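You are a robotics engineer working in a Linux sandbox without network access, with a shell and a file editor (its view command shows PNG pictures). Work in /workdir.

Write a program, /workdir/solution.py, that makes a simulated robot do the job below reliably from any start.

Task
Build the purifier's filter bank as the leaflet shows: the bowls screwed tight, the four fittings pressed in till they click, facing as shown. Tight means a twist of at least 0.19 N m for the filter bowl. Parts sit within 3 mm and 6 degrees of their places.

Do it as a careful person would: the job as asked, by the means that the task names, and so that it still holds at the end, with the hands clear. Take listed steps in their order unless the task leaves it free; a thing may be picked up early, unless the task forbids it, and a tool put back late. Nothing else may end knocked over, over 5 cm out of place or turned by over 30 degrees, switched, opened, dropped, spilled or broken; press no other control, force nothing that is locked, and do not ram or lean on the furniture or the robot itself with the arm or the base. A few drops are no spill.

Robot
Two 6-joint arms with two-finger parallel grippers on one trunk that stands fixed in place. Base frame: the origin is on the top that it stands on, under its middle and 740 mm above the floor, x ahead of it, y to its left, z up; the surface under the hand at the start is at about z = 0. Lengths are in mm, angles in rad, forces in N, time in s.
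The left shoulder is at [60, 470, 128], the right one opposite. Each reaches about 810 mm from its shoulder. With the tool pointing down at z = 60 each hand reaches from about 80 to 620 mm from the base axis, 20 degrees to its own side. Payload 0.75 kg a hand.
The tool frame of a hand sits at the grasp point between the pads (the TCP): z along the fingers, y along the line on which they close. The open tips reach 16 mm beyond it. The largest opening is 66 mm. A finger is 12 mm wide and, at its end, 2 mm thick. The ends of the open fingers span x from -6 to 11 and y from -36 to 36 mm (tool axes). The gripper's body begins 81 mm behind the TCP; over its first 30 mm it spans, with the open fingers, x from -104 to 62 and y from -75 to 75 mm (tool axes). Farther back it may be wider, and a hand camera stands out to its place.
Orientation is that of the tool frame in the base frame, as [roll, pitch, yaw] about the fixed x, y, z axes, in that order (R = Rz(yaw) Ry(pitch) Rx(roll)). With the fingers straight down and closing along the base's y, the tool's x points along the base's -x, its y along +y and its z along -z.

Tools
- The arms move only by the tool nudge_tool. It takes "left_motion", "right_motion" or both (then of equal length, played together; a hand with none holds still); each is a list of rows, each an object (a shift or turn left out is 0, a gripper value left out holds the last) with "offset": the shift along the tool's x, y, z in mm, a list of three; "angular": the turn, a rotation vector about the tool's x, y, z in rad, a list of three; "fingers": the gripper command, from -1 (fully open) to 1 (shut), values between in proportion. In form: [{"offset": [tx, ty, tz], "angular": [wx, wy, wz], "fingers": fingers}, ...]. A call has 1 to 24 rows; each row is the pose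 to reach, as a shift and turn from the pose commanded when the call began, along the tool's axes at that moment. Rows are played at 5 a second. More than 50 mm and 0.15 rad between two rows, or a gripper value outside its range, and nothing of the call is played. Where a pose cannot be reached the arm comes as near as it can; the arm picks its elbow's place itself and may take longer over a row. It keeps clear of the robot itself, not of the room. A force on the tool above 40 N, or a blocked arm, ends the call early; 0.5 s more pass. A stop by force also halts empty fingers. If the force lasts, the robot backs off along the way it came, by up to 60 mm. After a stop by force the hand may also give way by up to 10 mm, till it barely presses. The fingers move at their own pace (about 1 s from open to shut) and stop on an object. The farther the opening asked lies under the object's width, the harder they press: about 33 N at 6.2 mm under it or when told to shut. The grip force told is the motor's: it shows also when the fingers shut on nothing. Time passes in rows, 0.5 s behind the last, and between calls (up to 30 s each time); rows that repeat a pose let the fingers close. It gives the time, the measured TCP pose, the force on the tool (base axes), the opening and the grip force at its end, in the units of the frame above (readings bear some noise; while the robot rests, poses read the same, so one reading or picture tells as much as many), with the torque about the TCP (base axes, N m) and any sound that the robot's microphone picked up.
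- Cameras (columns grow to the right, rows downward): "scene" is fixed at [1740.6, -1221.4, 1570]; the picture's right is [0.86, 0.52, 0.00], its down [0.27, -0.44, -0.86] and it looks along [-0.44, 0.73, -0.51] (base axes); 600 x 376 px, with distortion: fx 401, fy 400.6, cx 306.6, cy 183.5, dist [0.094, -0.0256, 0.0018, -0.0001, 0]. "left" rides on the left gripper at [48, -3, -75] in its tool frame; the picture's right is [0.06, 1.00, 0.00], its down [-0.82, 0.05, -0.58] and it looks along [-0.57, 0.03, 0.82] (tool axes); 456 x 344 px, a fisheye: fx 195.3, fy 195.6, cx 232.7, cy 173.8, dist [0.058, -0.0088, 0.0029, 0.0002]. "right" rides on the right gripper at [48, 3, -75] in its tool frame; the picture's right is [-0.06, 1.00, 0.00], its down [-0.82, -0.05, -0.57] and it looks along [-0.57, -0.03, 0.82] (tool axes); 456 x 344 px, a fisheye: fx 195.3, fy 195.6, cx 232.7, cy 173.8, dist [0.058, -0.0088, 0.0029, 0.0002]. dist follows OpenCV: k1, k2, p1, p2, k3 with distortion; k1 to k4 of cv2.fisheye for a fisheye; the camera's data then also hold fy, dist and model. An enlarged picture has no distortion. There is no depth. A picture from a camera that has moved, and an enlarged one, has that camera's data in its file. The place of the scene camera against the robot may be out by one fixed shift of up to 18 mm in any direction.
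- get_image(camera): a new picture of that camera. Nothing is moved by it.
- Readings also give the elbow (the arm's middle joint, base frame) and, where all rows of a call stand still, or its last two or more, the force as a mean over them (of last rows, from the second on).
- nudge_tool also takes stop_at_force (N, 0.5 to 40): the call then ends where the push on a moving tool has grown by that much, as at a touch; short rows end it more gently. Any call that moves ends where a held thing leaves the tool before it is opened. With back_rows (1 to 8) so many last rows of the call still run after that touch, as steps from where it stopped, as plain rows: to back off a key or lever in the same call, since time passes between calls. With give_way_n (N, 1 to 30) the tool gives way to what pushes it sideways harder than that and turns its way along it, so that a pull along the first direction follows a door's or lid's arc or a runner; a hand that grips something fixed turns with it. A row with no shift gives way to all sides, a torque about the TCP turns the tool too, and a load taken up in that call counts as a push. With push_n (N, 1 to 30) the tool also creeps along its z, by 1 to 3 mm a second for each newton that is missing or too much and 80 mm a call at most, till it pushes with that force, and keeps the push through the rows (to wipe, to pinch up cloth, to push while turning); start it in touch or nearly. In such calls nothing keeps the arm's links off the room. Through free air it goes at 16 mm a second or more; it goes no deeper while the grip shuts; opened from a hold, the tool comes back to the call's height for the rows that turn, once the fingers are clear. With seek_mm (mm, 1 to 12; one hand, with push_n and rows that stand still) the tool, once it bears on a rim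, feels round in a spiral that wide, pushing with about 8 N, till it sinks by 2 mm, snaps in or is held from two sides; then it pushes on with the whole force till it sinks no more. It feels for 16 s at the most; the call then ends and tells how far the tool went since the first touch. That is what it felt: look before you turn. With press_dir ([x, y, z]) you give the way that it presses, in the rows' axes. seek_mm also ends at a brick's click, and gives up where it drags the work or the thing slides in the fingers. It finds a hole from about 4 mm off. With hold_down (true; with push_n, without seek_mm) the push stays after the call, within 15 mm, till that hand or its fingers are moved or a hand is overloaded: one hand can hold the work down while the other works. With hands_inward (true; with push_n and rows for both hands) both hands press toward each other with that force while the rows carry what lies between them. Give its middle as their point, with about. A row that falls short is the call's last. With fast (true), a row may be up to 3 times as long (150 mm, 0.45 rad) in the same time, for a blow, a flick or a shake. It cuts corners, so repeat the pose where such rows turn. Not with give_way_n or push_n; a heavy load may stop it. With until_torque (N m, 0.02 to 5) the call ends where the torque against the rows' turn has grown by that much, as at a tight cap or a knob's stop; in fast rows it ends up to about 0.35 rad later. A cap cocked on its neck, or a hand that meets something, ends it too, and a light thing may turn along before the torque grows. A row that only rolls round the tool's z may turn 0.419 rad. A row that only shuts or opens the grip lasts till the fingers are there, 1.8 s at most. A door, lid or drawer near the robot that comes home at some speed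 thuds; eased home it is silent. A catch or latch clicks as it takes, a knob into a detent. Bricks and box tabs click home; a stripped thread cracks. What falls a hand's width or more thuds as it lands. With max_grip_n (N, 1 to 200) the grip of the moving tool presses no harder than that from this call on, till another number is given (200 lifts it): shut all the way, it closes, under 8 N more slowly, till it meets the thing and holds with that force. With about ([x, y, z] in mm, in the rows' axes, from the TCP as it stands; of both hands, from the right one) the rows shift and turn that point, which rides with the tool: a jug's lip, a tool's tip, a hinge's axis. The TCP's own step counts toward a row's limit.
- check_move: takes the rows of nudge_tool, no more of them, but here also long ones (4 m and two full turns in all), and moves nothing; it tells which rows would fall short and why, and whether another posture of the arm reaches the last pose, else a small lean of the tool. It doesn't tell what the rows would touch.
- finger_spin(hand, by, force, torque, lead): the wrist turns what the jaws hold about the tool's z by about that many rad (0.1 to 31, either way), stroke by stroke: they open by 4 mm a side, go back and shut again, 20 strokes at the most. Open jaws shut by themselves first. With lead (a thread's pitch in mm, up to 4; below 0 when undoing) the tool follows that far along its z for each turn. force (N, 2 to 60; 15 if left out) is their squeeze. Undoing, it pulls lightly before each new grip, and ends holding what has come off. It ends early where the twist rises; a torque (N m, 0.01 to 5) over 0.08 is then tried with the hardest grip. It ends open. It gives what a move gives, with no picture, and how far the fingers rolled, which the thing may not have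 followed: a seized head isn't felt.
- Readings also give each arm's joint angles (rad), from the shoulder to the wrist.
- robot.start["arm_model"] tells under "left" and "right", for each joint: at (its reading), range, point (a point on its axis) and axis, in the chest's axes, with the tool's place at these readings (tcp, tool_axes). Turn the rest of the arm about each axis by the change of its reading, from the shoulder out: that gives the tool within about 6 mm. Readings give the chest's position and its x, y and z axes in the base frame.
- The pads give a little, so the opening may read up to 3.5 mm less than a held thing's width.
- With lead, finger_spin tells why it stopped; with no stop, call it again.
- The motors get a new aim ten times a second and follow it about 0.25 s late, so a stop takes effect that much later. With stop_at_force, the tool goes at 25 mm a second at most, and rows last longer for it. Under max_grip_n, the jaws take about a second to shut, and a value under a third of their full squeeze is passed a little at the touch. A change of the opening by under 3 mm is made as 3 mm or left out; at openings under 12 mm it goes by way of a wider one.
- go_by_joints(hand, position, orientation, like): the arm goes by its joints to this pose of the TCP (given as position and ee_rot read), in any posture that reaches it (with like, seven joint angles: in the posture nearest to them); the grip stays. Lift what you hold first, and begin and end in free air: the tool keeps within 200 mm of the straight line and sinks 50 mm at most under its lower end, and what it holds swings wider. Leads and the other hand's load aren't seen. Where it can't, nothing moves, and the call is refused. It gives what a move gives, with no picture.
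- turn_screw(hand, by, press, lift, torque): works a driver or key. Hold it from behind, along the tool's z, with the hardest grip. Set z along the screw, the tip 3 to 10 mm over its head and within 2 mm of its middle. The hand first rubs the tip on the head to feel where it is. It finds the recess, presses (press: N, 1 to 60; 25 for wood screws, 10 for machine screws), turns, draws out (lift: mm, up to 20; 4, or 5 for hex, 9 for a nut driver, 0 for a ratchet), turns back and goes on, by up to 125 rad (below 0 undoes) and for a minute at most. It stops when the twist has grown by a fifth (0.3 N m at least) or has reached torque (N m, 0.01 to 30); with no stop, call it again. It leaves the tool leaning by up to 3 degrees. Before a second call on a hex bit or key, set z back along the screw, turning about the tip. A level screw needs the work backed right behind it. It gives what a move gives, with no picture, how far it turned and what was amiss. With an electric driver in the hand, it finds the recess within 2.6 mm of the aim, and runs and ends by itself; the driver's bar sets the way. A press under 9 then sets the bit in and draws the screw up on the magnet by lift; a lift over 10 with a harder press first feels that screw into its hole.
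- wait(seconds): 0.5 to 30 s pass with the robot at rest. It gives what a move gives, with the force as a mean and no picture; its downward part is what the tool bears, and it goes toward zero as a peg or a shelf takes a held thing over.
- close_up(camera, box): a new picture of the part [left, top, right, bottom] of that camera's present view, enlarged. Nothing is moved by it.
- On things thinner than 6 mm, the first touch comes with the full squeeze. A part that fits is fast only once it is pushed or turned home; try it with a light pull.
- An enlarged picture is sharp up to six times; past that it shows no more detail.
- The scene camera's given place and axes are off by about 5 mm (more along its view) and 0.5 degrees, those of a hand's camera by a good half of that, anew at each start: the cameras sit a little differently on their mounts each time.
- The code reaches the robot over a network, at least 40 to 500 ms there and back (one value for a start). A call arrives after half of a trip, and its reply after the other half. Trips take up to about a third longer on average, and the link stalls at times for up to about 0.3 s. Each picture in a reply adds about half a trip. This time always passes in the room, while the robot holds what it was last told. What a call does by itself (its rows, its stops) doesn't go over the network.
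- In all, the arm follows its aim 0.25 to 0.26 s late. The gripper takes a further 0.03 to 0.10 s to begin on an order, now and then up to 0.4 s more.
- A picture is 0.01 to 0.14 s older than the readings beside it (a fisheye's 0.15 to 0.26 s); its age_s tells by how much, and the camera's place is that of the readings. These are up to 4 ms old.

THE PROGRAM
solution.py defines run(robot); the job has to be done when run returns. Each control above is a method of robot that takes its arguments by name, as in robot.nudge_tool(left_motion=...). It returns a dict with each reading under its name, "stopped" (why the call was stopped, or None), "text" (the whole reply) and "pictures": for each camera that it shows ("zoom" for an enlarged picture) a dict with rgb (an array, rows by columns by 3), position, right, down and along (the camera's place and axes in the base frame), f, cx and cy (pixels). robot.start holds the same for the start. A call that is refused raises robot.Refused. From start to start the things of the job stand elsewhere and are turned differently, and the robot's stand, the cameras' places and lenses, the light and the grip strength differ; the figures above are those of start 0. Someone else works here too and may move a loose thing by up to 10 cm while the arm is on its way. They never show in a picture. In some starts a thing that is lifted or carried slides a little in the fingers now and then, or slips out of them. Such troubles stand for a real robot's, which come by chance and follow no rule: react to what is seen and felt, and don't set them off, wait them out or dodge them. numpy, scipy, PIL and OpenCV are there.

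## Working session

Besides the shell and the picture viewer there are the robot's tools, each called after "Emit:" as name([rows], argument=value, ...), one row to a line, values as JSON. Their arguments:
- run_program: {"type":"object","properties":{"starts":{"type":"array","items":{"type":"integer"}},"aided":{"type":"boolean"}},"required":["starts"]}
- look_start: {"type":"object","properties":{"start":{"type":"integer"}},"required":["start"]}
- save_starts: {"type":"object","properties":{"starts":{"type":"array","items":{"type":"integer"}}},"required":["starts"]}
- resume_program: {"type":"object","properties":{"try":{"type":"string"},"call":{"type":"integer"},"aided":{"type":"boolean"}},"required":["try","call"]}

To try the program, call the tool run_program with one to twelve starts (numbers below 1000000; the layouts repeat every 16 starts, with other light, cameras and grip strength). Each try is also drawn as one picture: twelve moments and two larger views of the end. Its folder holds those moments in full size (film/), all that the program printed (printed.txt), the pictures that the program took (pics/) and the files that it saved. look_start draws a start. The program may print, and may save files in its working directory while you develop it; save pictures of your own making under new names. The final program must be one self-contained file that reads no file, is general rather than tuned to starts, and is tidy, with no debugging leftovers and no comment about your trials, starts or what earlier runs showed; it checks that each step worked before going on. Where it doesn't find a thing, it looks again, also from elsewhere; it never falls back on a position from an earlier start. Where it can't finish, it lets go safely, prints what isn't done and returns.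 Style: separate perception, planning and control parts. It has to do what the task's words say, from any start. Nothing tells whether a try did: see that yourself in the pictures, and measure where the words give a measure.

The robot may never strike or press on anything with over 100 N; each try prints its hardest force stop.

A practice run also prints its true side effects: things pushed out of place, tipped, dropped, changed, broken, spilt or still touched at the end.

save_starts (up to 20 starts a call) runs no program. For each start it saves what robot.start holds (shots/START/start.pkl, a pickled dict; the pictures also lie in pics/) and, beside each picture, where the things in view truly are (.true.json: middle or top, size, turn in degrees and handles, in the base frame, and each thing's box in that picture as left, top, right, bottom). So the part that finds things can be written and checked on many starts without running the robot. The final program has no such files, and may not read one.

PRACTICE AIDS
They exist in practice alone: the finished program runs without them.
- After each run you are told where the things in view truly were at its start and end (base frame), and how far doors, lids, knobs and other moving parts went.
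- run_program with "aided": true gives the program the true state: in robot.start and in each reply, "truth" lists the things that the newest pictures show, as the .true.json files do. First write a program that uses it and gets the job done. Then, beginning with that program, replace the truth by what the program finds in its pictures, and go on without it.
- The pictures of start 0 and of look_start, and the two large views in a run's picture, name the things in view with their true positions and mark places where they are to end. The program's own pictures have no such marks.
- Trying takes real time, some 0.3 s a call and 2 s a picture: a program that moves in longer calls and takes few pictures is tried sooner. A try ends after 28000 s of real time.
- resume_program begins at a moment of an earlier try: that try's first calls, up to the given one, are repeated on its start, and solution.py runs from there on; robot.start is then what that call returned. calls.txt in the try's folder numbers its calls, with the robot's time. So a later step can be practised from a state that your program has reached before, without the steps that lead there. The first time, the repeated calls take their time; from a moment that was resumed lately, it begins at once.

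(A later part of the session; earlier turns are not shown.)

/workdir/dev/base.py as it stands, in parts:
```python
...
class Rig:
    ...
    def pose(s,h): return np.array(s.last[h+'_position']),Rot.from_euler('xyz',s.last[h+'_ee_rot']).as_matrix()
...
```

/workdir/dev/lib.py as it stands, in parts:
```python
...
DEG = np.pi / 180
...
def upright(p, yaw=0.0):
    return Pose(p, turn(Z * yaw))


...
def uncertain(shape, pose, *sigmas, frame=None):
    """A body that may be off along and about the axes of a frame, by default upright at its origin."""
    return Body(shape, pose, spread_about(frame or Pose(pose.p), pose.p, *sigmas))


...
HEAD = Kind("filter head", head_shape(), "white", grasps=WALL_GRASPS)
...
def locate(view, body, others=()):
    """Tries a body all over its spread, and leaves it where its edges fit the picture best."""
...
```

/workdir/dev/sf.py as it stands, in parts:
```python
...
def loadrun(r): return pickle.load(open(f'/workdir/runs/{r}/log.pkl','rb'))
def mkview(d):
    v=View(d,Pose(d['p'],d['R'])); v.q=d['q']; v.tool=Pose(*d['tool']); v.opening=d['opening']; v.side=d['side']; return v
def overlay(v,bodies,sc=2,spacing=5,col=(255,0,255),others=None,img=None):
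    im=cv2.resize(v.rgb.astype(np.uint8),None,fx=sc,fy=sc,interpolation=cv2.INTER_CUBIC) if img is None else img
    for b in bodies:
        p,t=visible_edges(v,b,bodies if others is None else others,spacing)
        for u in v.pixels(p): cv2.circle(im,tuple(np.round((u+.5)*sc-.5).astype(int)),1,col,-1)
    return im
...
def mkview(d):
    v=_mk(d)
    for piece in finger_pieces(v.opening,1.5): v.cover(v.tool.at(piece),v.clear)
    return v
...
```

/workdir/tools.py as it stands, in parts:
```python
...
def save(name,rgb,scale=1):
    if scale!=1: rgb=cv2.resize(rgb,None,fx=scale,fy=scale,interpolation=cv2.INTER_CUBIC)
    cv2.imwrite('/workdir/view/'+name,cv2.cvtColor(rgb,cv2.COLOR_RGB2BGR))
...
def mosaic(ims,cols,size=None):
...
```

```bash
cd /workdir; cat dev/c2.py dev/e6.py; ls runs | head -80; ls dev
```

```text
def corners(body,grow=2):
    P=np.vstack([np.array([a,b]) for a,b,r in body.shape.solids]); r=max(r for a,b,r in body.shape.solids)+grow
    return body.pose.at(np.vstack([P+d*r for d in (X,-X,Y,-Y)]+[P+Z*4,P-Z*4]))
def near(link,name,p):
    r=link.readings if 'truth' in link.readings else link.robot.start
    c=[t for t in tr(r,name)] or tr(link.robot.start,name)
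    t=min(c,key=lambda t:np.linalg.norm(np.array(t['centre'][:2])-p[:2])); return t
def show(link,cam,name):
    r=link.call('get_image',camera=cam)
    say('TRUTH',[(t['name'],t['centre'],t['yaw'],t['tilt'],t['foot_top_z']) for t in r['truth'] if name in t['name'] and abs(t['centre'][1]+30)<170])
def tool_at(point,heading,lean,pad):
    R=tool_axes(heading,lean); return Pose(point-R@[2,0,pad],R)
def pick(arm,kind,p,gz,pad,lean,heading=None,yaw=0,others=(),force=None,width=None):
    b=Body(kind.shape,upright(p,yaw),spread_of(4,4,1.5,0,0,.1 if kind in(INLET,OUTLET,GAUGE) else 0))
    hd=bearing(b.pose.p-arm.kinematics.shoulder) if heading is None else heading
    g=lambda: tool_at(b.pose.at([0,0,gz]),hd,lean,pad)
    pre=g().shifted(Z*(kind.height-gz+30))
    op=min(66,(width or 2*kind.radius)+16)
    up=arm.tool.shifted(Z*max(0,200-arm.tool.p[2]))
    arm.move(up,pre.shifted(Z*max(0,190-pre.p[2])),pre,rest=2,opening=op)
    v=arm.look(corners(b),14); f=fit_body(v,b,[Body(HOLDER,b.pose)] if p[2]>5 else (),(24,16,10,6,4,3,3)); say(kind.name,'seen',b.pose.p,round(b.pose.yaw/DEG,1),f.count,round(f.share,2))
    arm.move(g().shifted(Z*max(12,kind.height-gz+8)),speed=80); arm.move(g().shifted(Z*3),speed=50); arm.settle(g(),g().p,1.2)
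    say('at grasp',g().twist_to(arm.tool)[:3])
    arm.grip(0,rows=4,**({'max_grip_n':force} if force else {})); say('gripped',arm.opening,arm.reading('finger_force'),g().twist_to(arm.tool)[:3])
    hold=arm.tool.inverse()@b.pose; hold.p[1]-=(hold.at([0,0,gz]))[1]
    return hold
def see(arm,kind,hold,head,seat,others=()):
    b=Body(kind.shape,arm.tool@hold)
    v=arm.look(np.vstack([corners(b),head.at(seat+[[35,0,10],[-35,0,10],[0,35,10],[0,-35,10]])]),10)
    b=Body(kind.shape,v.tool@hold); b.spread=spread_about(v.tool,b.pose.p,2,.7,2,.02,.05,.03)
    f=fit_body(v,b,(),(14,10,6,4,3,3))
    h=Body(HEAD,head,spread_of(3,3,.7,.003,.003,.015)); fh=fit_body(v,h,[b]+list(others),(14,10,6,4,3,3))
    new=v.tool.inverse()@b.pose
    say('in hand',hold.twist_to(new)*[1,1,1,57,57,57],f.count,round(f.share,2),'head',head.twist_to(h.pose)*[1,1,1,57,57,57],fh.count,round(fh.share,2))
    return new,h.pose,v
def put(arm,kind,hold,head,xy,z_entry,z_end,heading,others=(),high=150,yaw=None,forces=(4,8,14),tube=None):
    def goal(h,hold,z):
        part=h@upright([*xy,z],yaw or 0)
        t=part@hold.inverse()
        if yaw is None: t=t.turned_about(part.p,part.axis*wrap(heading-bearing(np.cross(t.R[:,1],Z))))
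        return t
    now=arm.tool; part=now@hold
    arm.move(now.shifted(Z*20),speed=50,free=False)
    arm.move(now.shifted(Z*(high-part.p[2])),goal(head,hold,max(high,z_entry+20)),rest=1)
    arm.move(goal(head,hold,z_entry+14),speed=90,rest=2)
    hold,h,v=see(arm,kind,hold,head,np.array([*xy,30.]),others)
    if tube is not None:
        tb=Body(TUBE.shape,h@upright([*xy,24])); tb.spread=spread_about(tb.pose,tb.pose.p,.3,.3,1.5,.015,.015,0)
        f=fit_body(v,tb,[Body(kind.shape,v.tool@hold)]+[o for o in others if o is not tube],(10,6,4,3)); d=h.local(tb.pose.at([0,0,96])); say('tube top',d-[*xy,0],f.count,round(f.share,2)); xy=d[:2]
    def rep(tag):
        p=h.inverse()@arm.tool@hold
        say(tag,'foot',p.p-[*xy,0],'tilt',p.axis[:2]*57,'F',arm.reading('wrist_force'),'op',arm.opening)
        return p.p[2]
    for attempt in range(4):
        for dz in (8,4,3):
            arm.move(goal(h,hold,z_entry+dz),speed=40); rep('hover')
        arm.move(goal(h,hold,z_entry-6),speed=25,free=False)
        if rep('try')<z_entry-2.5: break
    z=z_entry-6
    while z>z_end:
        z=max(z_end,z-20); arm.move(goal(h,hold,z),speed=40,free=False); rep('down')
    for F in forces:
        q=arm.model.readings(goal(h,hold,rep('before')))
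        u=q-arm.sag+arm.give(q,(arm.tool@hold).p,-Z*F); u[1]+=arm.BAND[1]
        arm.play([u]*4); rep(f'press {F}')
    return h,hold
def release(arm,op,back=40):
    arm.move(arm.tool,free=False)
    arm.grip(op,rows=2); t=arm.tool
    arm.move(t.shifted(Z*back),speed=60)
def aimed(arm,target,heading,lean,roll,dist):
    while True:
        R=tool_axes(bearing(target-arm.kinematics.shoulder)+heading,lean)@turn(Z*roll)
        t=Pose(target-R[:,2]*dist,R)
        if arm.kinematics.stretch(t)<580 or lean>1.1: return t
        lean+=0.03
def calib(link,L,R):
    S=[]; head=None
    for arm,sg in ((L,1),(R,-1)):
        arm.travel(Pose([350,sg*430,300],tool_axes(0,0.1)))
    for arm,sg in ((L,1),(R,-1)):
        t=np.array([460,0,40.]) if head is None else head.at([0,0,40])
        for i,(hd,lean,roll,dist) in enumerate([(.5,.15,.2,230),(.7,.55,0,190),(0,.75,.6,190),(-.3,.3,-.3,130),(-.1,.1,.9,130),(.6,.3,-.6,130)]):
            arm.move(aimed(arm,t,sg*hd,lean,-sg*roll,dist),rest=2)
            hp=head or upright([460,0,0])
            v=arm.look(hp.at([[x,y,40] for x in (-55,60) for y in (-135,135)]),45 if i==0 else 15)
            res=None
            if i>=2:
                b=Body(HEAD,head,spread_of(4,4,4,.02,.02,.02)); f=fit_body(v,b,(),(14,10,6,4,3))
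                if f.share>0.55: res=b,f
            if res is None: res=find_head(v); say('search')
            if res is None or res[1].share<0.5: say('not found'); continue
            b,f=res
            S.append(Sighting.of(arm.model,v.q,v,b,f))
            head,mis=calibrate([L.model,R.model],S,head or upright(b.pose.p*[1,1,0],b.pose.yaw)); t=head.at([0,0,40])
            say(arm.side,i,'q',v.q,f.count,round(f.share,2),'seen',b.pose.p,'head',head.p,round(head.yaw/DEG,2),np.array(mis))
        arm.move(Pose([350,sg*330,280],tool_axes(-sg*.4,0.2)))
    for a in (L,R): say(a.side,a.model.errors[:8]/DEG,a.model.errors[8:11],a.model.errors[11:]/DEG)
    return head
def corners(body,grow=2):
    P=np.vstack([np.array([a,b]) for a,b,r in body.shape.solids]); r=max(r for a,b,r in body.shape.solids)+grow
    return body.pose.at(np.vstack([P+d*r for d in (X,-X,Y,-Y)]+[P+Z*4,P-Z*4]))
def near(link,name,p):
    r=link.readings if 'truth' in link.readings else link.robot.start
    c=[t for t in tr(r,name)] or tr(link.robot.start,name)
    t=min(c,key=lambda t:np.linalg.norm(np.array(t['centre'][:2])-p[:2])); return t
def show(link,cam,name):
    r=link.call('get_image',camera=cam)
    say('TRUTH',[(t['name'],t['centre'],t['yaw'],t['tilt'],t['foot_top_z']) for t in r['truth'] if name in t['name'] and abs(t['centre'][1]+30)<170])
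def tool_at(point,heading,lean,pad):
    R=tool_axes(heading,lean); return Pose(point-R@[2,0,pad],R)
def pick(arm,kind,p,gz,pad,lean,heading=None,yaw=0,others=(),force=None,width=None):
    b=Body(kind.shape,upright(p,yaw),spread_of(4,4,1.5,0,0,.1 if kind in(INLET,OUTLET,GAUGE) else 0))
    hd=bearing(b.pose.p-arm.kinematics.shoulder) if heading is None else heading
    g=lambda: tool_at(b.pose.at([0,0,gz]),hd,lean,pad)
    pre=g().shifted(Z*(kind.height-gz+30))
    op=min(66,(width or 2*kind.radius)+16)
    up=arm.tool.shifted(Z*max(0,200-arm.tool.p[2]))
    arm.move(up,pre.shifted(Z*max(0,190-pre.p[2])),pre,rest=2,opening=op)
    v=arm.look(corners(b),14); f=fit_body(v,b,[Body(HOLDER,b.pose)] if p[2]>5 else (),(24,16,10,6,4,3,3)); say(kind.name,'seen',b.pose.p,round(b.pose.yaw/DEG,1),f.count,round(f.share,2))
    arm.move(g().shifted(Z*max(12,kind.height-gz+8)),speed=80); arm.move(g().shifted(Z*3),speed=50); arm.settle(g(),g().p,1.2)
    say('at grasp',g().twist_to(arm.tool)[:3])
    arm.grip(0,rows=4,**({'max_grip_n':force} if force else {})); say('gripped',arm.opening,arm.reading('finger_force'),g().twist_to(arm.tool)[:3])
    hold=arm.tool.inverse()@b.pose; hold.p[1]-=(hold.at([0,0,gz]))[1]
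    return hold
def see(arm,kind,hold,head,seat,others=()):
    b=Body(kind.shape,arm.tool@hold)
    v=arm.look(np.vstack([corners(b),head.at(seat+[[35,0,10],[-35,0,10],[0,35,10],[0,-35,10]])]),10)
    b=Body(kind.shape,v.tool@hold); b.spread=spread_about(v.tool,b.pose.p,2,.7,2,.02,.05,.03)
    f=fit_body(v,b,(),(14,10,6,4,3,3))
    h=Body(HEAD,head,spread_of(3,3,.7,.003,.003,.015)); fh=fit_body(v,h,[b]+list(others),(14,10,6,4,3,3))
    new=v.tool.inverse()@b.pose
    say('in hand',hold.twist_to(new)*[1,1,1,57,57,57],f.count,round(f.share,2),'head',head.twist_to(h.pose)*[1,1,1,57,57,57],fh.count,round(fh.share,2))
    return new,h.pose,v
def put(arm,kind,hold,head,xy,z_entry,z_end,heading,others=(),high=150,yaw=None,forces=(4,8,14),tube=None):
    def goal(h,hold,z):
        part=h@upright([*xy,z],yaw or 0)
        t=part@hold.inverse()
        if yaw is None: t=t.turned_about(part.p,part.axis*wrap(heading-bearing(np.cross(t.R[:,1],Z))))
        return t
    now=arm.tool; part=now@hold
    arm.move(now.shifted(Z*20),speed=50,free=False)
    arm.move(now.shifted(Z*(high-part.p[2])),goal(head,hold,max(high,z_entry+20)),rest=1)
    arm.move(goal(head,hold,z_entry+14),speed=90,rest=2)
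    hold,h,v=see(arm,kind,hold,head,np.array([*xy,30.]),others)
    if tube is not None:
        tb=Body(TUBE.shape,h@upright([*xy,24])); tb.spread=spread_about(tb.pose,tb.pose.p,.3,.3,1.5,.015,.015,0)
        f=fit_body(v,tb,[Body(kind.shape,v.tool@hold)]+[o for o in others if o is not tube],(10,6,4,3)); d=h.local(tb.pose.at([0,0,96])); say('tube top',d-[*xy,0],f.count,round(f.share,2)); xy=d[:2]
    def rep(tag):
        p=h.inverse()@arm.tool@hold
        say(tag,'foot',p.p-[*xy,0],'tilt',p.axis[:2]*57,'F',arm.reading('wrist_force'),'op',arm.opening)
        return p.p[2]
    for attempt in range(4):
        for dz in (8,4,3):
            arm.move(goal(h,hold,z_entry+dz),speed=40); rep('hover')
        arm.move(goal(h,hold,z_entry-6),speed=25,free=False)
        if rep('try')<z_entry-2.5: break
    z=z_entry-6
    while z>z_end:
        z=max(z_end,z-20); arm.move(goal(h,hold,z),speed=40,free=False); rep('down')
    for F in forces:
        q=arm.model.readings(goal(h,hold,rep('before')))
        u=q-arm.sag+arm.give(q,(arm.tool@hold).p,-Z*F); u[1]+=arm.BAND[1]
        arm.play([u]*4); rep(f'press {F}')
    return h,hold
def release(arm,op,back=40):
    arm.move(arm.tool,free=False)
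    arm.grip(op,rows=2); t=arm.tool
    arm.move(t.shifted(Z*back),speed=60)
def resync(arm):
    arm.commanded=arm.kinematics.forward(arm.q-arm.sag)
def seek(arm,F,w=5):
    d=arm.tool.R.T@-Z
    r=arm.link.call('nudge_tool',**{f'{arm.side}_motion':[{'offset':[0,0,0]}]*2},push_n=F,seek_mm=w,press_dir=d.tolist())
    resync(arm); say('seek time',r['time'])
def put2(arm,kind,hold,head,xy,z_entry,z_end,heading,others=(),high=150,yaw=None,F=10,tube=None,own=False,bias=(0,0)):
    def goal(h,hold,z):
        part=h@upright([*(xy+bias),z],yaw or 0)
        t=part@hold.inverse()
        if yaw is None: t=t.turned_about(part.p,part.axis*wrap(heading-bearing(np.cross(t.R[:,1],Z))))
        return t
    now=arm.tool; part=now@hold
    arm.move(now.shifted(Z*20),speed=50,free=False)
    arm.move(now.shifted(Z*(high-part.p[2])),goal(head,hold,max(high,z_entry+20)),goal(head,hold,z_entry+12),rest=2,speed=200)
    hold,h,v=see(arm,kind,hold,head,np.array([*xy,30.]),others)
    if tube is not None:
        tb=Body(TUBE.shape,h@upright([*xy,25])); tb.spread=spread_about(tb.pose,tb.pose.p,.3,.3,1.,.015,.015,0)
        f=fit_body(v,tb,[Body(kind.shape,v.tool@hold)]+[o for o in others if o is not tube],(10,6,4,3)); d=h.local(tb.pose.at([0,0,96])); say('tube top',d-[*xy,0],f.count,round(f.share,2)); xy=d[:2]
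    def rep(tag):
        p=h.inverse()@arm.tool@hold
        say(tag,'foot',p.p-[*xy,0],'tilt',p.axis[:2]*57,'F',arm.reading('wrist_force'),'op',arm.opening,'t',arm.link.readings['time'])
        return p.p[2]
    if own:
        for attempt in range(4):
            for dz in (6,3):
                arm.move(goal(h,hold,z_entry+dz),speed=40); rep('hover')
            arm.move(goal(h,hold,z_entry-5),speed=25,free=False)
            if rep('try')<z_entry-2.5: break
        arm.move(goal(h,hold,z_end),speed=60,free=False); rep('down')
    else:
        for dz in (6,2):
            arm.move(goal(h,hold,z_entry+dz),speed=40); rep('hover')
        seek(arm,F); z=rep('sought')
        if z>z_end+3 and z<z_entry-3: seek(arm,F); rep('again')
    see(arm,kind,hold,h,np.array([*xy,30.]),others)
    return h,hold
def release2(arm,op,back=40):
    arm.grip(op,rows=2,max_grip_n=200); t=arm.tool
    arm.move(t.shifted(Z*back),speed=80,free=False)
@recorded
def run(robot):
    link=Link(robot); L=Arm(link,'left'); R=Arm(link,'right')
    hy=tr(robot.start,'filter head')[0]['centre'][1]; var={-38:0,-33:1,-28:2}[int(hy)]
    head=calib(link,L,R); off=(head.p-tr(robot.start,'filter head')[0]['centre'])*[1,1,0]
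    P=lambda n,i,z=4: np.array([*tr(robot.start,n)[i]['centre'][:2],z])+off
    xy=np.array(SOCKETS[1]); flat=lambda h: upright(h.p*[1,1,0],h.yaw)
    hL=bearing(head.at([*xy,0])-L.kinematics.shoulder); hR=bearing(head.at([*xy,0])-R.kinematics.shoulder)
    def photo(arm,hd,name):
        arm.travel(tool_at(head.at([*xy,200]),hd,.5,0).shifted(-30*turn(Z*hd)[:,0]))
        arm.look(head.at([[x,y,z] for x in (-55,60) for y in (-70,70) for z in (24,130)]),5); show(link,arm.side,name)
    def home(arm,sg): arm.move(arm.tool.shifted(Z*max(0,200-arm.tool.p[2])),speed=200,free=False); arm.travel(Pose([350,sg*330,260],tool_axes(-sg*.4,0.2)))
    seal=P('rubber seal',1); ex=unit(P('rubber seal',1)-P('core tube',1)); ey=np.cross(Z,ex)
    for kind,y,gz,port,yaw in ((OUTLET,-30,30,3,90*DEG),(STOPPER,-82,24,2,None)):
        hold=pick(L,kind,seal+ex*85+ey*y+Z*2,gz,9 if yaw else 10,.25 if yaw else .45,heading=bearing(ex)-90*DEG if yaw else -60*DEG,yaw=bearing(ex)+90*DEG)
        h,hold=put2(L,kind,hold,head,np.array(PORTS[port]),38,26,-70*DEG,high=110,yaw=yaw,F=(25,20,30)[var],bias=(0,0) if yaw else (1.5,1.5)); release2(L,30); head=flat(h)
        L.look(head.at([[46+x,PORTS[port][1]+y,z] for x in (-15,15) for y in (-25,25) for z in (24,70)]),5); show(link,'left','o'); home(L,1)
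    hold=pick(L,TUBE,P('core tube',0),84,3,.4)
    h,hold=put2(L,TUBE,hold,head,xy,47,25,hL,high=125,F=8,bias=(0,2.5)); release2(L,32); head=flat(h); photo(L,hL,'tube')
    tube=Body(TUBE.shape,head@upright([*xy,25]))
    hold=pick(L,SEAL,P('rubber seal',0),5.5,12,.4,force=(2,3,5)[var])
    h,hold=put2(L,SEAL,hold,head,xy,121,62,hL,[tube],high=140,tube=tube,own=True); release2(L,46,80); head=flat(h); photo(L,hL,'seal')
    home(L,1)
    hold=pick(R,CARBON,P('carbon cartridge',0),66,3,.4)
    h,hold=put2(R,CARBON,hold,head,xy,121,34,hR,[tube],high=135,F=8,tube=tube,own=var==2); release2(R,52,50); head=flat(h); photo(R,hR,'cartridge')
    cart=Body(CARBON.shape,head@upright([*xy,34]))
    hold=pick(R,CAP,P('end cap',2),7.5,11,.4)
    h,hold=put2(R,CAP,hold,head,xy,121,113,hR,[tube,cart],high=150,tube=tube,F=(8,12,20)[var]); release2(R,48); head=flat(h); photo(R,hR,'cap')
    hold=pick(R,BOWL,P('filter bowl',2),98,6,.35)
    h,hold=put2(R,BOWL,hold,head,xy,128,50,hR,[tube,cart],high=140,own=True)
    hold,h,v=see(R,BOWL,hold,h,np.array([*xy,30.]),[cart])
    def rep(tag):
        p=h.inverse()@R.tool@hold
        say(tag,'foot',p.p-[*xy,0],'tilt',p.axis[:2]*57,'yaw',round(p.yaw/DEG),'F',R.reading('wrist_force'),R.reading('ft_torque'),'op',R.opening); return p
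    def goal(z,hd):
        part=h@upright([*xy,z]); t=part@hold.inverse()
        return t.turned_about(part.p,part.axis*wrap(hd-bearing(np.cross(t.R[:,1],Z))))
    for z in (43,28): R.move(goal(z,hR),speed=30,free=z>42); rep('in')
    W=.95; tight=0
    for stroke in range(11):
        z=rep('start').p[2]
        hs=np.linspace(hR+(W if stroke else 0),hR-W,7 if stroke>5 else 2)
        for a,b in zip(hs,hs[1:]):
            R.move(*[goal(z-3,c) for c in np.linspace(a,b,int(abs(a-b)/.12)+2)[1:]],speed=200,free=False); z=rep('turn').p[2]
            if abs(R.reading('ft_torque')[2])>.3: tight+=1
            if tight>2: break
        else:
            R.move(goal(z,b),free=False); R.grip(66,rows=1); show(link,'right','filter')
            R.move(*[goal(z,a) for a in np.linspace(b,hR+W,16)],speed=200); R.move(goal(z,hR+W)); R.grip(0,rows=2)
            continue
        break
    release2(R,66,50); photo(R,hR,'l'); home(R,-1)
002_start1
003_start0
004_start0
005_start0
006_start0
006_start2
007_start0
008_start0
009_start0
009_start7
010_start0
011_start0
011_start14
011_start4
012_start0
012_start1
012_start11
012_start13
012_start14
012_start15
012_start2
012_start3
012_start5
012_start6
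012_start7
012_start9
013_start5
013_start9
__pycache__
ba.py
base.py
c1.py
c2.py
dry.py
e1.py
e2.py
e3.py
e4.py
e5.py
e6.py
e7.py
e8.py
lib.py
o1.txt
o2.txt
recorder.py
sf.py
showv.py
t1.py
t10.py
t11.py
t12.py
t13.py
t14.py
t15.py
t16.py
t17.py
t18.py
t19.py
t2.py
t20.py
t21.py
t22.py
t23.py
t24.py
t25.py
t26.py
t27.py
t28.py
t29.py
t3.py
t30.py
t31.py
t4.py
t5.py
t6.py
t7.py
t8.py
t9.py
vis0.py
world0.pkl
world1.pkl
world11.pkl
world13.pkl
world14.pkl
world15.pkl
world2.pkl
world3.pkl
world5.pkl
world6.pkl
world7.pkl
world9.pkl
```

View /workdir/start0/pics/000_scene.png

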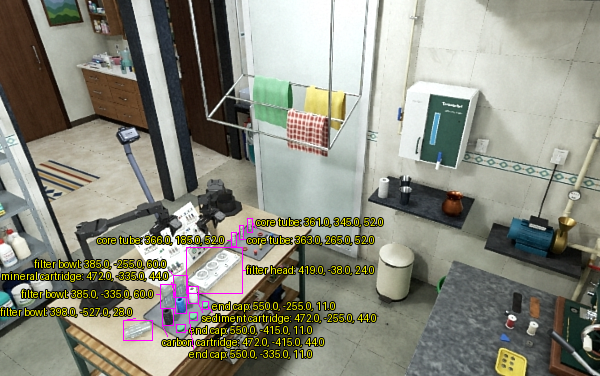

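```bash
cd /workdir/dev; export OMP_NUM_THREADS=1 OPENBLAS_NUM_THREADS=1; (timeout 560 python3 dry.py 1 2 3 5 6 > /tmp/d1.txt 2>&1 &  timeout 560 python3 dry.py 7 11 13 14 15 9 > /tmp/d2.txt 2>&1; wait); cat /tmp/d1.txt /tmp/d2.txt
```

```text
start 1 head [508.79  21.57] 4 leaflet [305.3  30.2] work 405.0 [(np.float64(108.0), '-90/15'), (np.float64(-106.0), '90/5')]
  filter bow   82  [1.9 r -20/45 -> 60/45 0.4] stroke l ln10 250 1.5s
  filter bow    0  [0.8 r 0/35 -> 60/35 0.1] stroke l ln10 130 0.9s
  filter bow  -82  [4.3 r -106/40f -> 130/55 1.0] stroke r ln10 250 0.3s
  back [(np.float64(138.0), '-90/15'), (np.float64(-136.0), '90/5')]
start 2 head [521.27  23.71] -1 leaflet [298.1 -76. ] work 410.0 [(np.float64(138.0), '-90/15'), (np.float64(-108.0), '90/15')]
  filter bow   82  [2.0 r -20/45 -> 60/45 0.6] stroke l ln10 250 0.9s
  filter bow    0  [0.8 r 40/35 -> 60/35 0.1] stroke l ln10 170 0.6s
  filter bow  -82  [0.2 r 30/25 -> 50/25 0.1] stroke r ln10 250 0.4s
  back [(np.float64(138.0), '-90/15'), (np.float64(-138.0), '90/15')]
start 3 head [454.91 -38.26] -2 leaflet [290.9  -6.7] work 415.0 [(np.float64(108.0), '-90/15'), (np.float64(-118.0), '-90/10f')]
  blue inlet -123  [8.2 l -84/35 -> -60/35 0.5 st (46.1, -41.0)] [1.4 r 120/5 -> 90/5 0.2] 0.5s
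  filter bow   82  [2.3 r 30/35 -> 90/35 1.6] stroke l ln0 250 1.1s
  filter bow    0  [0.2 r 20/25 -> 60/25 0.1] stroke r ln20 140 0.7s
  filter bow  -82  [0.1 r 30/15 -> 50/15 0.1] stroke r ln10 250 0.5s
  red stoppe   41  [5.0 l -100/55 -> -110/55 2.0] 0.9s
  back None
start 5 head [462.11 -27.59] 11 leaflet [ 329.6 -140.8] work 425.0 [(np.float64(122.0), '-90/15'), (np.float64(-106.0), '90/5')]
  blue inlet -123  [8.8 l -87/55 -> -60/55 1.1 st (46.1, -123.0)] [0.6 r 120/5 -> 90/5 0.1] 0.3s
  mineral ca   82  [5.2 r 120/45 -> 70/45 1.6] 0.4s
  filter bow   82  [3.0 r 40/45 -> 70/45 1.5] stroke l ln0 250 0.8s
  filter bow    0  [0.3 r 30/25 -> 70/25 0.2] stroke r ln40 100 0.5s
  filter bow  -82  [0.1 r 30/15 -> 50/15 0.1] stroke r ln0 250 0.4s
  red stoppe   41  [5.0 l -90/55 -> -110/55 2.0] 0.6s
  back [(np.float64(138.0), '-90/15'), (np.float64(-138.0), '90/15')]
start 6 head [483.12  14.85] -6 leaflet [314.3  70.7] work 410.0 [(np.float64(106.0), '-90/5'), (np.float64(-108.0), '90/15')]
  blue inlet -123  [7.7 l -92/35 -> -90/35 0.4 st (46.1, -41.0)] [0.7 r 90/15 -> 90/15 0.2] 0.5s
  rubber sea  -82  [6.2 l -100/40 -> -70/40 3.9 rel105] 3.0s
  filter bow   82  [1.8 r -10/45 -> 60/45 0.3] stroke l ln30 180 0.6s
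  filter bow    0  [0.8 r 40/35 -> 60/35 0.1] stroke r ln30 130 0.5s
  filter bow  -82  [0.1 r 30/15 -> 50/15 0.1] stroke r ln10 250 0.3s
  back None
start 7 head [493.76   8.9 ] 4 leaflet [307.1  86. ] work 405.0 [(np.float64(136.0), '-90/5'), (np.float64(-106.0), '90/5')]
  blue inlet -123  [9.0 l -84/35 -> -90/35 0.3 st (46.1, -41.0)] [2.4 r 90/15 -> 90/15 2.0] 0.5s
  rubber sea  -82  NO ROUTE 4.2s
  filter bow   82  [1.7 r -20/45 -> 60/45 0.2] stroke l ln0 250 0.7s
  filter bow    0  [0.6 r 30/25 -> 60/25 0.5] stroke r ln30 135 0.4s
  filter bow  -82  [2.9 r -43/36f -> 130/55 1.0] stroke r ln10 250 0.3s
  back [(np.float64(136.0), '-90/5'), (np.float64(-138.0), '90/15')]
start 11 head [452.89  14.83] -3 leaflet [271.1 131. ] work 405.0 [(np.float64(106.0), '-90/5'), (np.float64(-106.0), '90/5')]
  filter bow   82  [1.8 r -20/45 -> 60/45 0.3] stroke l ln10 250 0.8s
  filter bow    0  [0.7 r 30/25 -> 60/25 0.6] stroke l ln10 135 0.4s
  filter bow  -82  [4.6 r 26/40f -> 130/55 1.0] stroke r ln10 250 0.3s
  back [(np.float64(138.0), '-90/15'), (np.float64(-138.0), '90/15')]
start 13 head [520.78  27.  ] -9 leaflet [317.9 -91.3] work 435.0 [(np.float64(120.0), '-90/5'), (np.float64(-108.0), '90/15')]
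  mineral ca   82  [4.5 r 110/45 -> 70/45 1.1] 0.2s
  filter bow   82  [4.1 r 140/45f -> 70/45f 2.6] stroke l ln10 250 1.1s
  filter bow    0  [0.8 r 60/35 -> 50/35 0.2] stroke l ln10 130 0.8s
  filter bow  -82  [4.7 r -26/40f -> 120/55 0.9] stroke r ln0 250 0.3s
  back [(np.float64(138.0), '-90/15'), (np.float64(-138.0), '90/15')]
start 14 head [401.97 -31.64] 2 leaflet [ 271.1 -104.8] work 401.9731048780729 [(np.float64(108.0), '-90/15'), (np.float64(-106.0), '90/5')]
  blue inlet -123  [7.0 l -93/25 -> -90/25 0.2 st (46.1, 41.0)] [0.8 r 90/25 -> 90/25 0.3] 0.4s
  filter bow   82  [1.0 r 50/35 -> 60/35 0.2] stroke l ln10 250 0.6s
  filter bow    0  [0.2 r 30/25 -> 50/25 0.1] stroke r ln0 250 0.5s
  filter bow  -82  [2.0 r 151/35f -> 140/55 1.0] stroke r ln10 250 0.3s
  back [(np.float64(138.0), '-90/15'), (np.float64(-138.0), '90/15')]
start 15 head [446.89  24.67] 3 leaflet [314.3 -20.2] work 405.0 [(np.float64(106.0), '-90/5'), (np.float64(-106.0), '90/5')]
  mineral ca   82  [4.6 r 120/45 -> 70/45 1.1] 0.2s
  filter bow   82  [2.5 r -20/45 -> 70/45 1.1] stroke l ln10 250 0.7s
  filter bow    0  [0.8 r 50/35 -> 60/35 0.1] stroke l ln0 250 0.4s
  filter bow  -82  [2.7 r -49/36f -> 130/55 1.0] stroke r ln0 250 0.3s
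  back [(np.float64(138.0), '-90/15'), (np.float64(-136.0), '90/5')]
start 9 head [537.78  25.54] 5 leaflet [338.6 140. ] work 430.0 [(np.float64(136.0), '-90/5'), (np.float64(-106.0), '90/5')]
  blue inlet -123  [12.9 l -78/45 -> -60/45 1.3 st (46.1, 41.0)] [4.9 r 30/45 -> -0/45 2.1] 0.3s
  core tube   -82  NO ROUTE 0.5s
  rubber sea  -82  [5.8 l 20/40 -> -70/40 3.6 rel105] 1.6s
  filter bow   82  [2.5 r -20/45 -> 60/45 1.1] stroke l ln30 155 0.6s
  filter bow    0  [0.8 r 0/35 -> 50/35 0.2] stroke r ln30 120 0.3s
  filter bow  -82  [3.8 r 18/36f -> 120/55 0.9] stroke r ln0 250 0.3s
  back [(np.float64(136.0), '-90/5'), (np.float64(-138.0), '90/15')]
```

```bash
cd /workdir/runs; grep -h "tube top\|in hand" 011_start*/out.txt | cut -c1-170 | head -48; cd ../dev; python3 -c "
from sf import *
d=loadrun('011_start0')
for i,l in enumerate(d['log']):
    if 'heard' in l[2]: print(i,l[0],repr(l[2]['heard']))
print([k for k in d['log'][30][2]])
print([l[2]['truth'] for l in d['log'] if 'truth' in l[2]][-1][:2])
"
```

```text
[37] in hand [-3.14  0.34 -0.8  -0.11 -4.07  0.68] 99 0.33 head [ 0.14  0.6   0.07  0.02 -0.01 -0.24] 54 0.56
[41] in hand [-1.81  0.11  1.81  0.08 -0.12 -0.62] 92 0.38 head [ 1.89 -0.63  0.17  0.02 -0.01 -0.44] 17 0.71
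[56] in hand [-1.46 -0.44  1.93  0.59 -0.54 -0.64] 67 0.45 head [ 1.2   1.27  0.83  0.03 -0.09 -0.62] 120 0.42
[60] in hand [ 2.34  0.56 -1.42 -0.45  0.9   0.39] 58 0.22 head [-0.77 -1.18 -0.32  0.    0.01  0.47] 67 0.34
[77] in hand [-0.17 -1.06  0.71  0.65  0.28 -0.59] 80 0.72 head [-1.2  -1.92 -0.88  0.04  0.07  0.27] 239 0.28
[81] in hand [ 0.47  0.27  0.03 -0.19  1.23  0.23] 81 0.63 head [-0.55 -0.59 -0.03  0.02 -0.01  0.43] 195 0.31
[37] in hand [-0.93 -0.24 -3.68  0.24 -2.25  0.18] 102 0.31 head [ 0.48  0.31  0.36  0.02 -0.01  0.03] 48 0.52
[41] in hand [-1.02  0.49 -0.7  -0.06 -1.15 -0.23] 92 0.27 head [-0.63  0.11 -0.01 -0.   -0.    0.07] 18 0.17
[56] in hand [-1.5   0.06  2.37 -0.09 -0.59  0.1 ] 71 0.51 head [ 0.69  0.67 -0.42 -0.02  0.05  0.07] 112 0.23
[60] in hand [-0.82 -0.3  -0.62  0.36  2.22 -0.41] 53 0.55 head [-0.4   0.47  0.38  0.01 -0.02 -0.24] 92 0.12
[75] in hand [-0.5  -0.5  -0.02  0.1   0.01 -0.1 ] 78 0.64 head [-0.07 -0.43  0.07  0.01 -0.02 -0.01] 258 0.28
[79] in hand [-0.6   0.61 -0.14 -0.43  1.45  0.45] 83 0.72 head [ 0.72  1.35  0.83 -0.03  0.01 -0.55] 194 0.22
[95] in hand [-0.75  0.86  2.05 -0.63 -1.36  0.6 ] 76 0.2 head [-1.07  0.51  0.28 -0.02 -0.01  0.58] 221 0.26
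[95] tube top [  0.23  -0.09 120.66] 61 0.44
[100] in hand [ 0.39 -0.29 -2.1   0.3   2.64 -0.29] 55 0.18 head [ 0.61  0.93  0.49 -0.02  0.01 -0.05] 227 0.27
[118] in hand [-0.78 -0.34  1.14 -0.02 -0.5  -0.03] 93 0.78 head [ 0.26 -0.89  0.1   0.   -0.01  0.02] 181 0.24
[118] tube top [  0.18  -0.17 121.01] 31 0.26
[123] in hand [ 1.92  0.99 -1.72 -0.64  0.74  0.66] 107 0.45 head [ 0.45 -0.25  0.38  0.01 -0.    1.31] 191 0.21
[137] in hand [-0.78 -0.42  0.27  0.17 -0.36 -0.09] 92 0.9 head [-0.51  0.82  0.78  0.07  0.01  0.62] 220 0.2
[137] tube top [  1.13  -0.06 121.25] 9 0.44
[141] in hand [-0.02 -0.07  0.09  0.1   0.13 -0.08] 139 0.76 head [ 0.03 -0.03 -0.26  0.    0.01  0.  ] 130 0.12
[155] in hand [-0.48 -0.79 -0.38  0.25 -0.39 -0.24] 136 0.65 head [1.87 0.   0.17 0.02 0.01 0.44] 146 0.22
[160] in hand [ 0.09 -0.02  0.86 -0.1   0.22  0.07] 167 0.56 head [ 0.94 -0.44  0.28 -0.   -0.03  1.23] 173 0.18
[161] in hand [ 0.09  0.01  0.81 -0.13  0.23  0.09] 167 0.57 head [ 0.79 -0.13  0.29  0.01 -0.01  1.03] 173 0.2
[38] in hand [-1.33  0.31 -2.68 -0.01 -2.03  1.15] 101 0.27 head [ 1.22 -0.47  0.16  0.02 -0.02 -0.02] 32 0.62
[42] in hand [ 6.13 -1.48 -5.03  1.39  7.26  2.77] 108 0.37 head [ 0.36  0.45  0.03  0.   -0.   -0.33] 11 1.0
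[59] in hand [-2.07 -0.63  0.11 -0.17 -0.4   0.42] 69 0.46 head [-0.12 -0.9  -0.05  0.    0.01 -0.27] 100 0.69
[63] in hand [-0.38 -0.34 -0.39  0.33  1.23 -0.32] 68 0.57 head [ 1.46 -0.41  0.67  0.01 -0.06 -0.21] 40 0.7
[78] in hand [ 1.67 -1.03 -1.97  0.01  0.66  0.05] 80 0.68 head [ 1.99 -0.53  0.03 -0.03  0.02  0.02] 256 0.83
[82] in hand [ 0.27 -0.32 -1.44  0.07  2.47 -0.07] 83 0.69 head [ 3.22 -0.53  0.38  0.02  0.05  0.  ] 192 0.8
[96] in hand [-0.36 -0.15 -0.03  0.01  1.11  0.04] 91 0.26 head [ 3.15 -0.63  0.45 -0.02  0.07  0.01] 217 0.8
[96] tube top [ -0.59   0.88 120.89] 62 0.89
[107] in hand [ 0.62  0.62 -0.7  -0.45  0.41  0.29] 102 0.12 head [ 0.18  0.39 -0.21  0.04 -0.02  0.12] 144 0.64
[123] in hand [-0.53  0.21  0.54 -0.01 -0.34  0.03] 85 0.86 head [ 0.22  0.01 -0.13  0.    0.01 -0.15] 151 0.85
[123] tube top [ -0.4   -0.29 120.84] 32 0.78
[128] in hand [ 2.76  0.16 -1.9  -0.12  2.87  0.14] 114 0.47 head [ 2.97 -2.63  0.4   0.04  0.06  0.04] 105 0.84
[143] in hand [-0.12  0.17 -0.24  0.03 -0.22 -0.09] 87 0.85 head [ 3.17 -2.6   0.17  0.07  0.05 -0.18] 173 0.75
[143] tube top [  0.38  -0.34 121.13] 17 0.88
[147] in hand [ 0.11  0.05 -0.27 -0.08  0.21  0.07] 89 0.89 head [-0.02 -0.2   0.05  0.01  0.04  0.03] 144 0.81
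[161] in hand [-0.31  0.17 -0.9   0.   -0.49 -0.  ] 131 0.58 head [ 0.22 -0.12 -0.17  0.    0.   -0.09] 106 0.92
[166] in hand [-0.18 -0.04  0.16  0.04 -0.31 -0.03] 153 0.53 head [-0.42  0.03  0.03  0.02  0.03  0.12] 121 0.89
[167] in hand [-0.07 -0.03  0.01  0.01  0.01 -0.01] 154 0.56 head [-0.36 -0.02 -0.03  0.02  0.03  0.13] 121 0.85
39 nudge_tool 'snap'
['stopped', 'text', 'time', 'left_position', 'left_ee_rot', 'left_wrist_force', 'left_ft_torque', 'left_grip_width', 'left_finger_force', 'left_joint angles', 'left_elbow', 'right_position', 'right_ee_rot', 'right_wrist_force', 'right_ft_torque', 'right_grip_width', 'right_finger_force', 'right_joint angles', 'right_elbow', "left joints allow a turn about the tool's z of", 'chest position', 'chest axes', 'truth']
[{'name': 'filter head', 'centre': [418.0, -48.0, 24.0], 'size': [300.0, 132.0, 47.0], 'yaw': 91.0, 'tilt': 0, 'foot_top_z': [0.0, 47.0]}, {'name': 'core tube', 'centre': [399.0, -33.0, 73.0], 'size': [18.0, 18.0, 96.0], 'yaw': 79.0, 'tilt': 0, 'foot_top_z': [25.0, 121.0]}]
```

```bash
cd /workdir/runs; for s in 0 14 5 9; do grep -h " q " 012_start$s/out.txt | sed 's/.*\] \([0-9]* 0\.[0-9]*\) seen.*/\1/' | tr '\n' ';'; echo; done; cd ../dev; cat > t32.py <<'E'
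from sf import *
ims=[]
for r in ('011_start0','011_start14','011_start4'):
    d=loadrun(r); T=[l[2]['truth'] for l in d['log'] if 'truth' in l[2]]
    h=[t for t in T[0] if t['name']=='filter head'][0]
    for k in (13,16,20):
        v=mkview(d['views'][k]); b=uncertain(HEAD.shape,upright([*h['centre'][:2],0],(h['yaw']-90)*DEG),5,5,1,.004,.004,.03)
        f=locate(v,b); print(r,k,f.count,round(f.share,2),b.pose.p,round(v.f))
        ims.append(overlay(v,[b],1,8))
save('a.png',mosaic(ims,3))
E
python3 t32.py
```

```text
301 0.71;329 0.81;356 0.8;368 0.85;303 0.73;329 0.82;299 0.65;331 0.75;349 0.65;386 0.78;321 0.67;314 0.75;
300 0.71;329 0.81;350 0.83;372 0.85;295 0.74;330 0.79;299 0.77;332 0.81;353 0.82;388 0.8;311 0.71;313 0.8;
299 0.79;329 0.81;343 0.8;372 0.82;297 0.73;342 0.79;299 0.77;329 0.78;336 0.63;362 0.78;292 0.7;293 0.78;
296 0.85;332 0.83;349 0.82;400 0.81;297 0.75;304 0.84;299 0.8;336 0.78;341 0.77;370 0.78;290 0.7;302 0.82;
011_start0 13 74 0.53 [419.25 -35.42  -1.4 ] 513
011_start0 16 0 0.0 [419. -38.   0.] 945
011_start0 20 0 0.0 [419. -38.   0.] 617
011_start14 13 68 0.5 [403.61 -30.6    0.45] 576
011_start14 16 0 0.0 [404. -28.   0.] 992
011_start14 20 0 0.0 [404. -28.   0.] 640
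011_start4 13 65 0.65 [403.62 -32.95   0.41] 526
011_start4 16 0 0.0 [404. -33.   0.] 973
011_start4 20 0 0.0 [404. -33.   0.] 617
```

View /workdir/view/a.png

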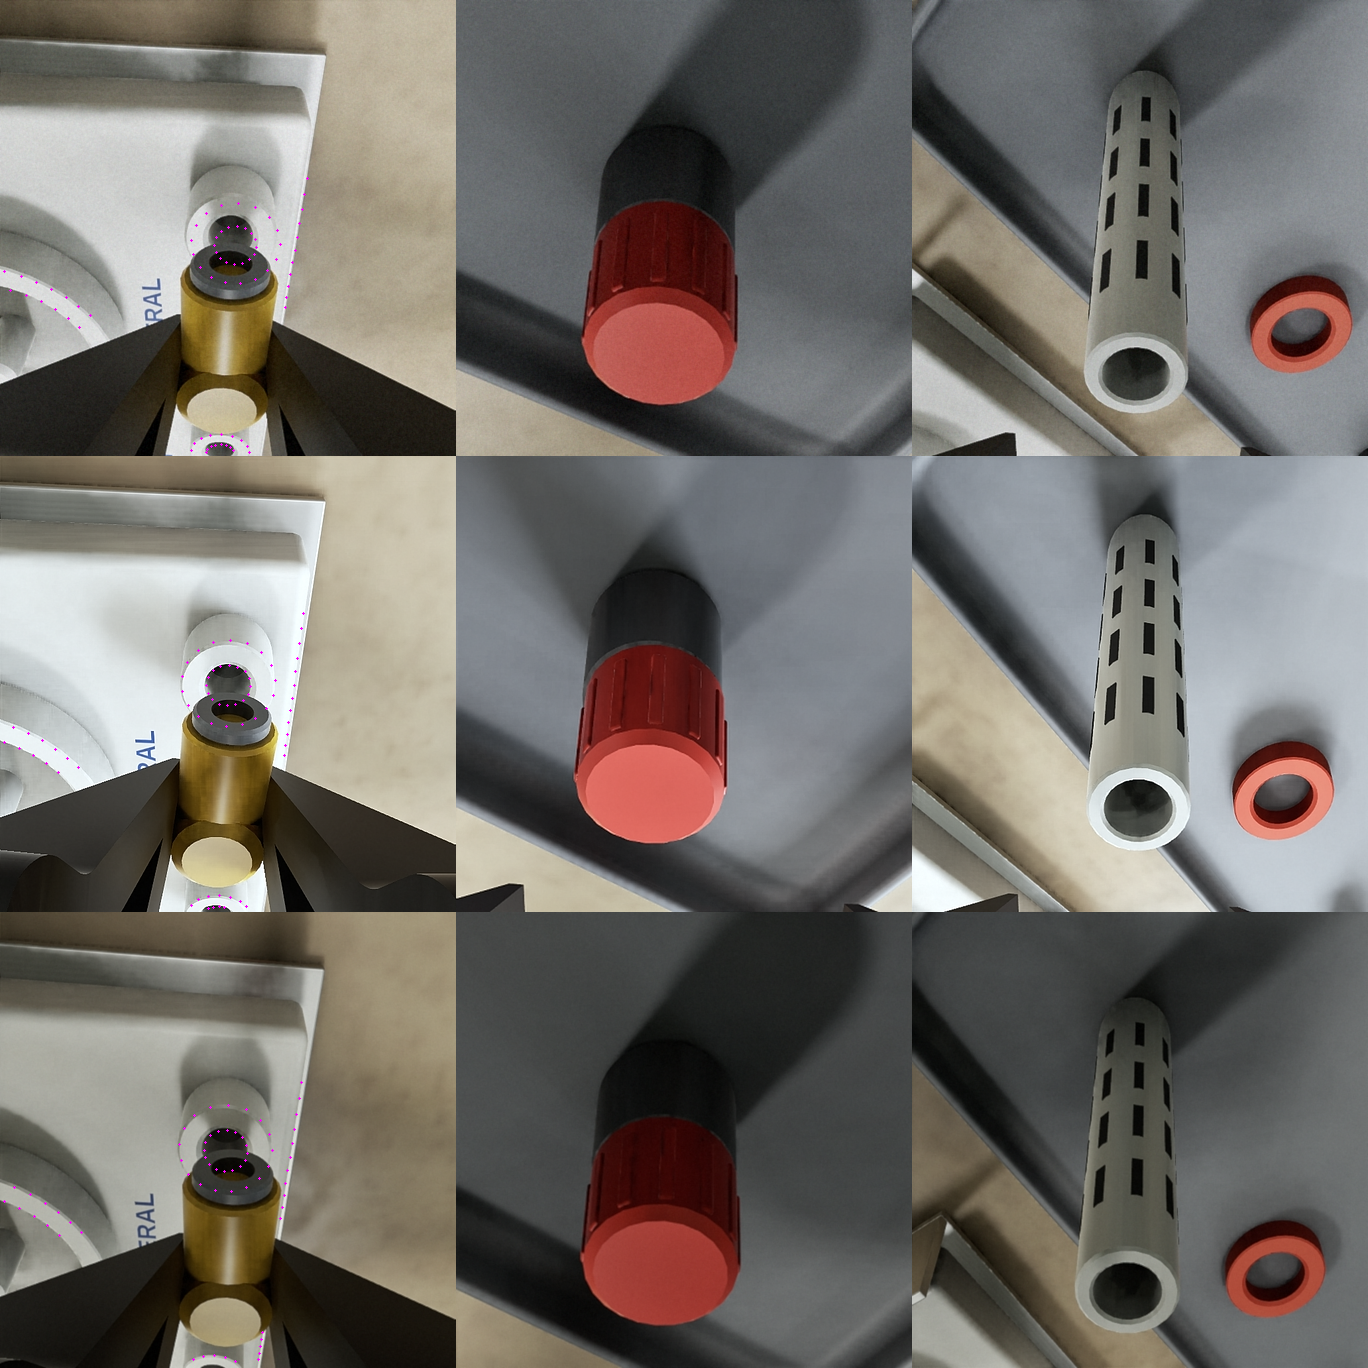

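```bash
cd /workdir/dev; cat > t32.py <<'E'
from sf import *
ims=[]
for r in ('011_start0','011_start14'):
    d=loadrun(r); T=[(i,l[2]['truth']) for i,l in enumerate(d['log']) if 'truth' in l[2]]
    for k,dv in enumerate(d['views']):
        if dv['call'] not in (77,95,118,155,75,96,123,161) and not (k>20 and k%4==0): continue
        hs=[t for i,tt in T if i>=dv['call']-1 for t in tt if t['name']=='filter head']
        if not hs: continue
        h=hs[0]
        v=mkview(dv); b=uncertain(HEAD.shape,upright([*h['centre'][:2],0],(h['yaw']-90)*DEG),5,5,1,.004,.004,.03)
        f=locate(v,b)
        if f.count>60: print(r,k,dv['call'],f.count,round(f.share,2),b.pose.p,h['centre'],round(v.f)); ims.append(overlay(v,[b],1,8))
save('a.png',mosaic(ims[:6],3))
E
python3 t32.py
```

```text
011_start0 21 77 306 0.71 [418.41 -43.29   0.54] [418.0, -48.0, 24.0] 398
011_start14 21 75 311 0.68 [410.89 -44.63   0.06] [412.0, -41.0, 24.0] 427
011_start14 25 95 283 0.72 [410.19 -47.11   0.3 ] [411.0, -44.0, 24.0] 534
011_start14 29 118 291 0.53 [409.84 -47.3   -0.03] [411.0, -44.0, 24.0] 377
011_start14 30 123 319 0.38 [409.68 -47.34   0.17] [411.0, -44.0, 24.0] 424
011_start14 37 155 273 0.58 [410.15 -47.1    0.15] [411.0, -44.0, 24.0] 351
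011_start14 39 161 323 0.59 [410.03 -47.46   0.21] [411.0, -44.0, 24.0] 421
011_start14 40 269 330 0.64 [380.04 -24.92   0.05] [380.0, -23.0, 24.0] 286
```

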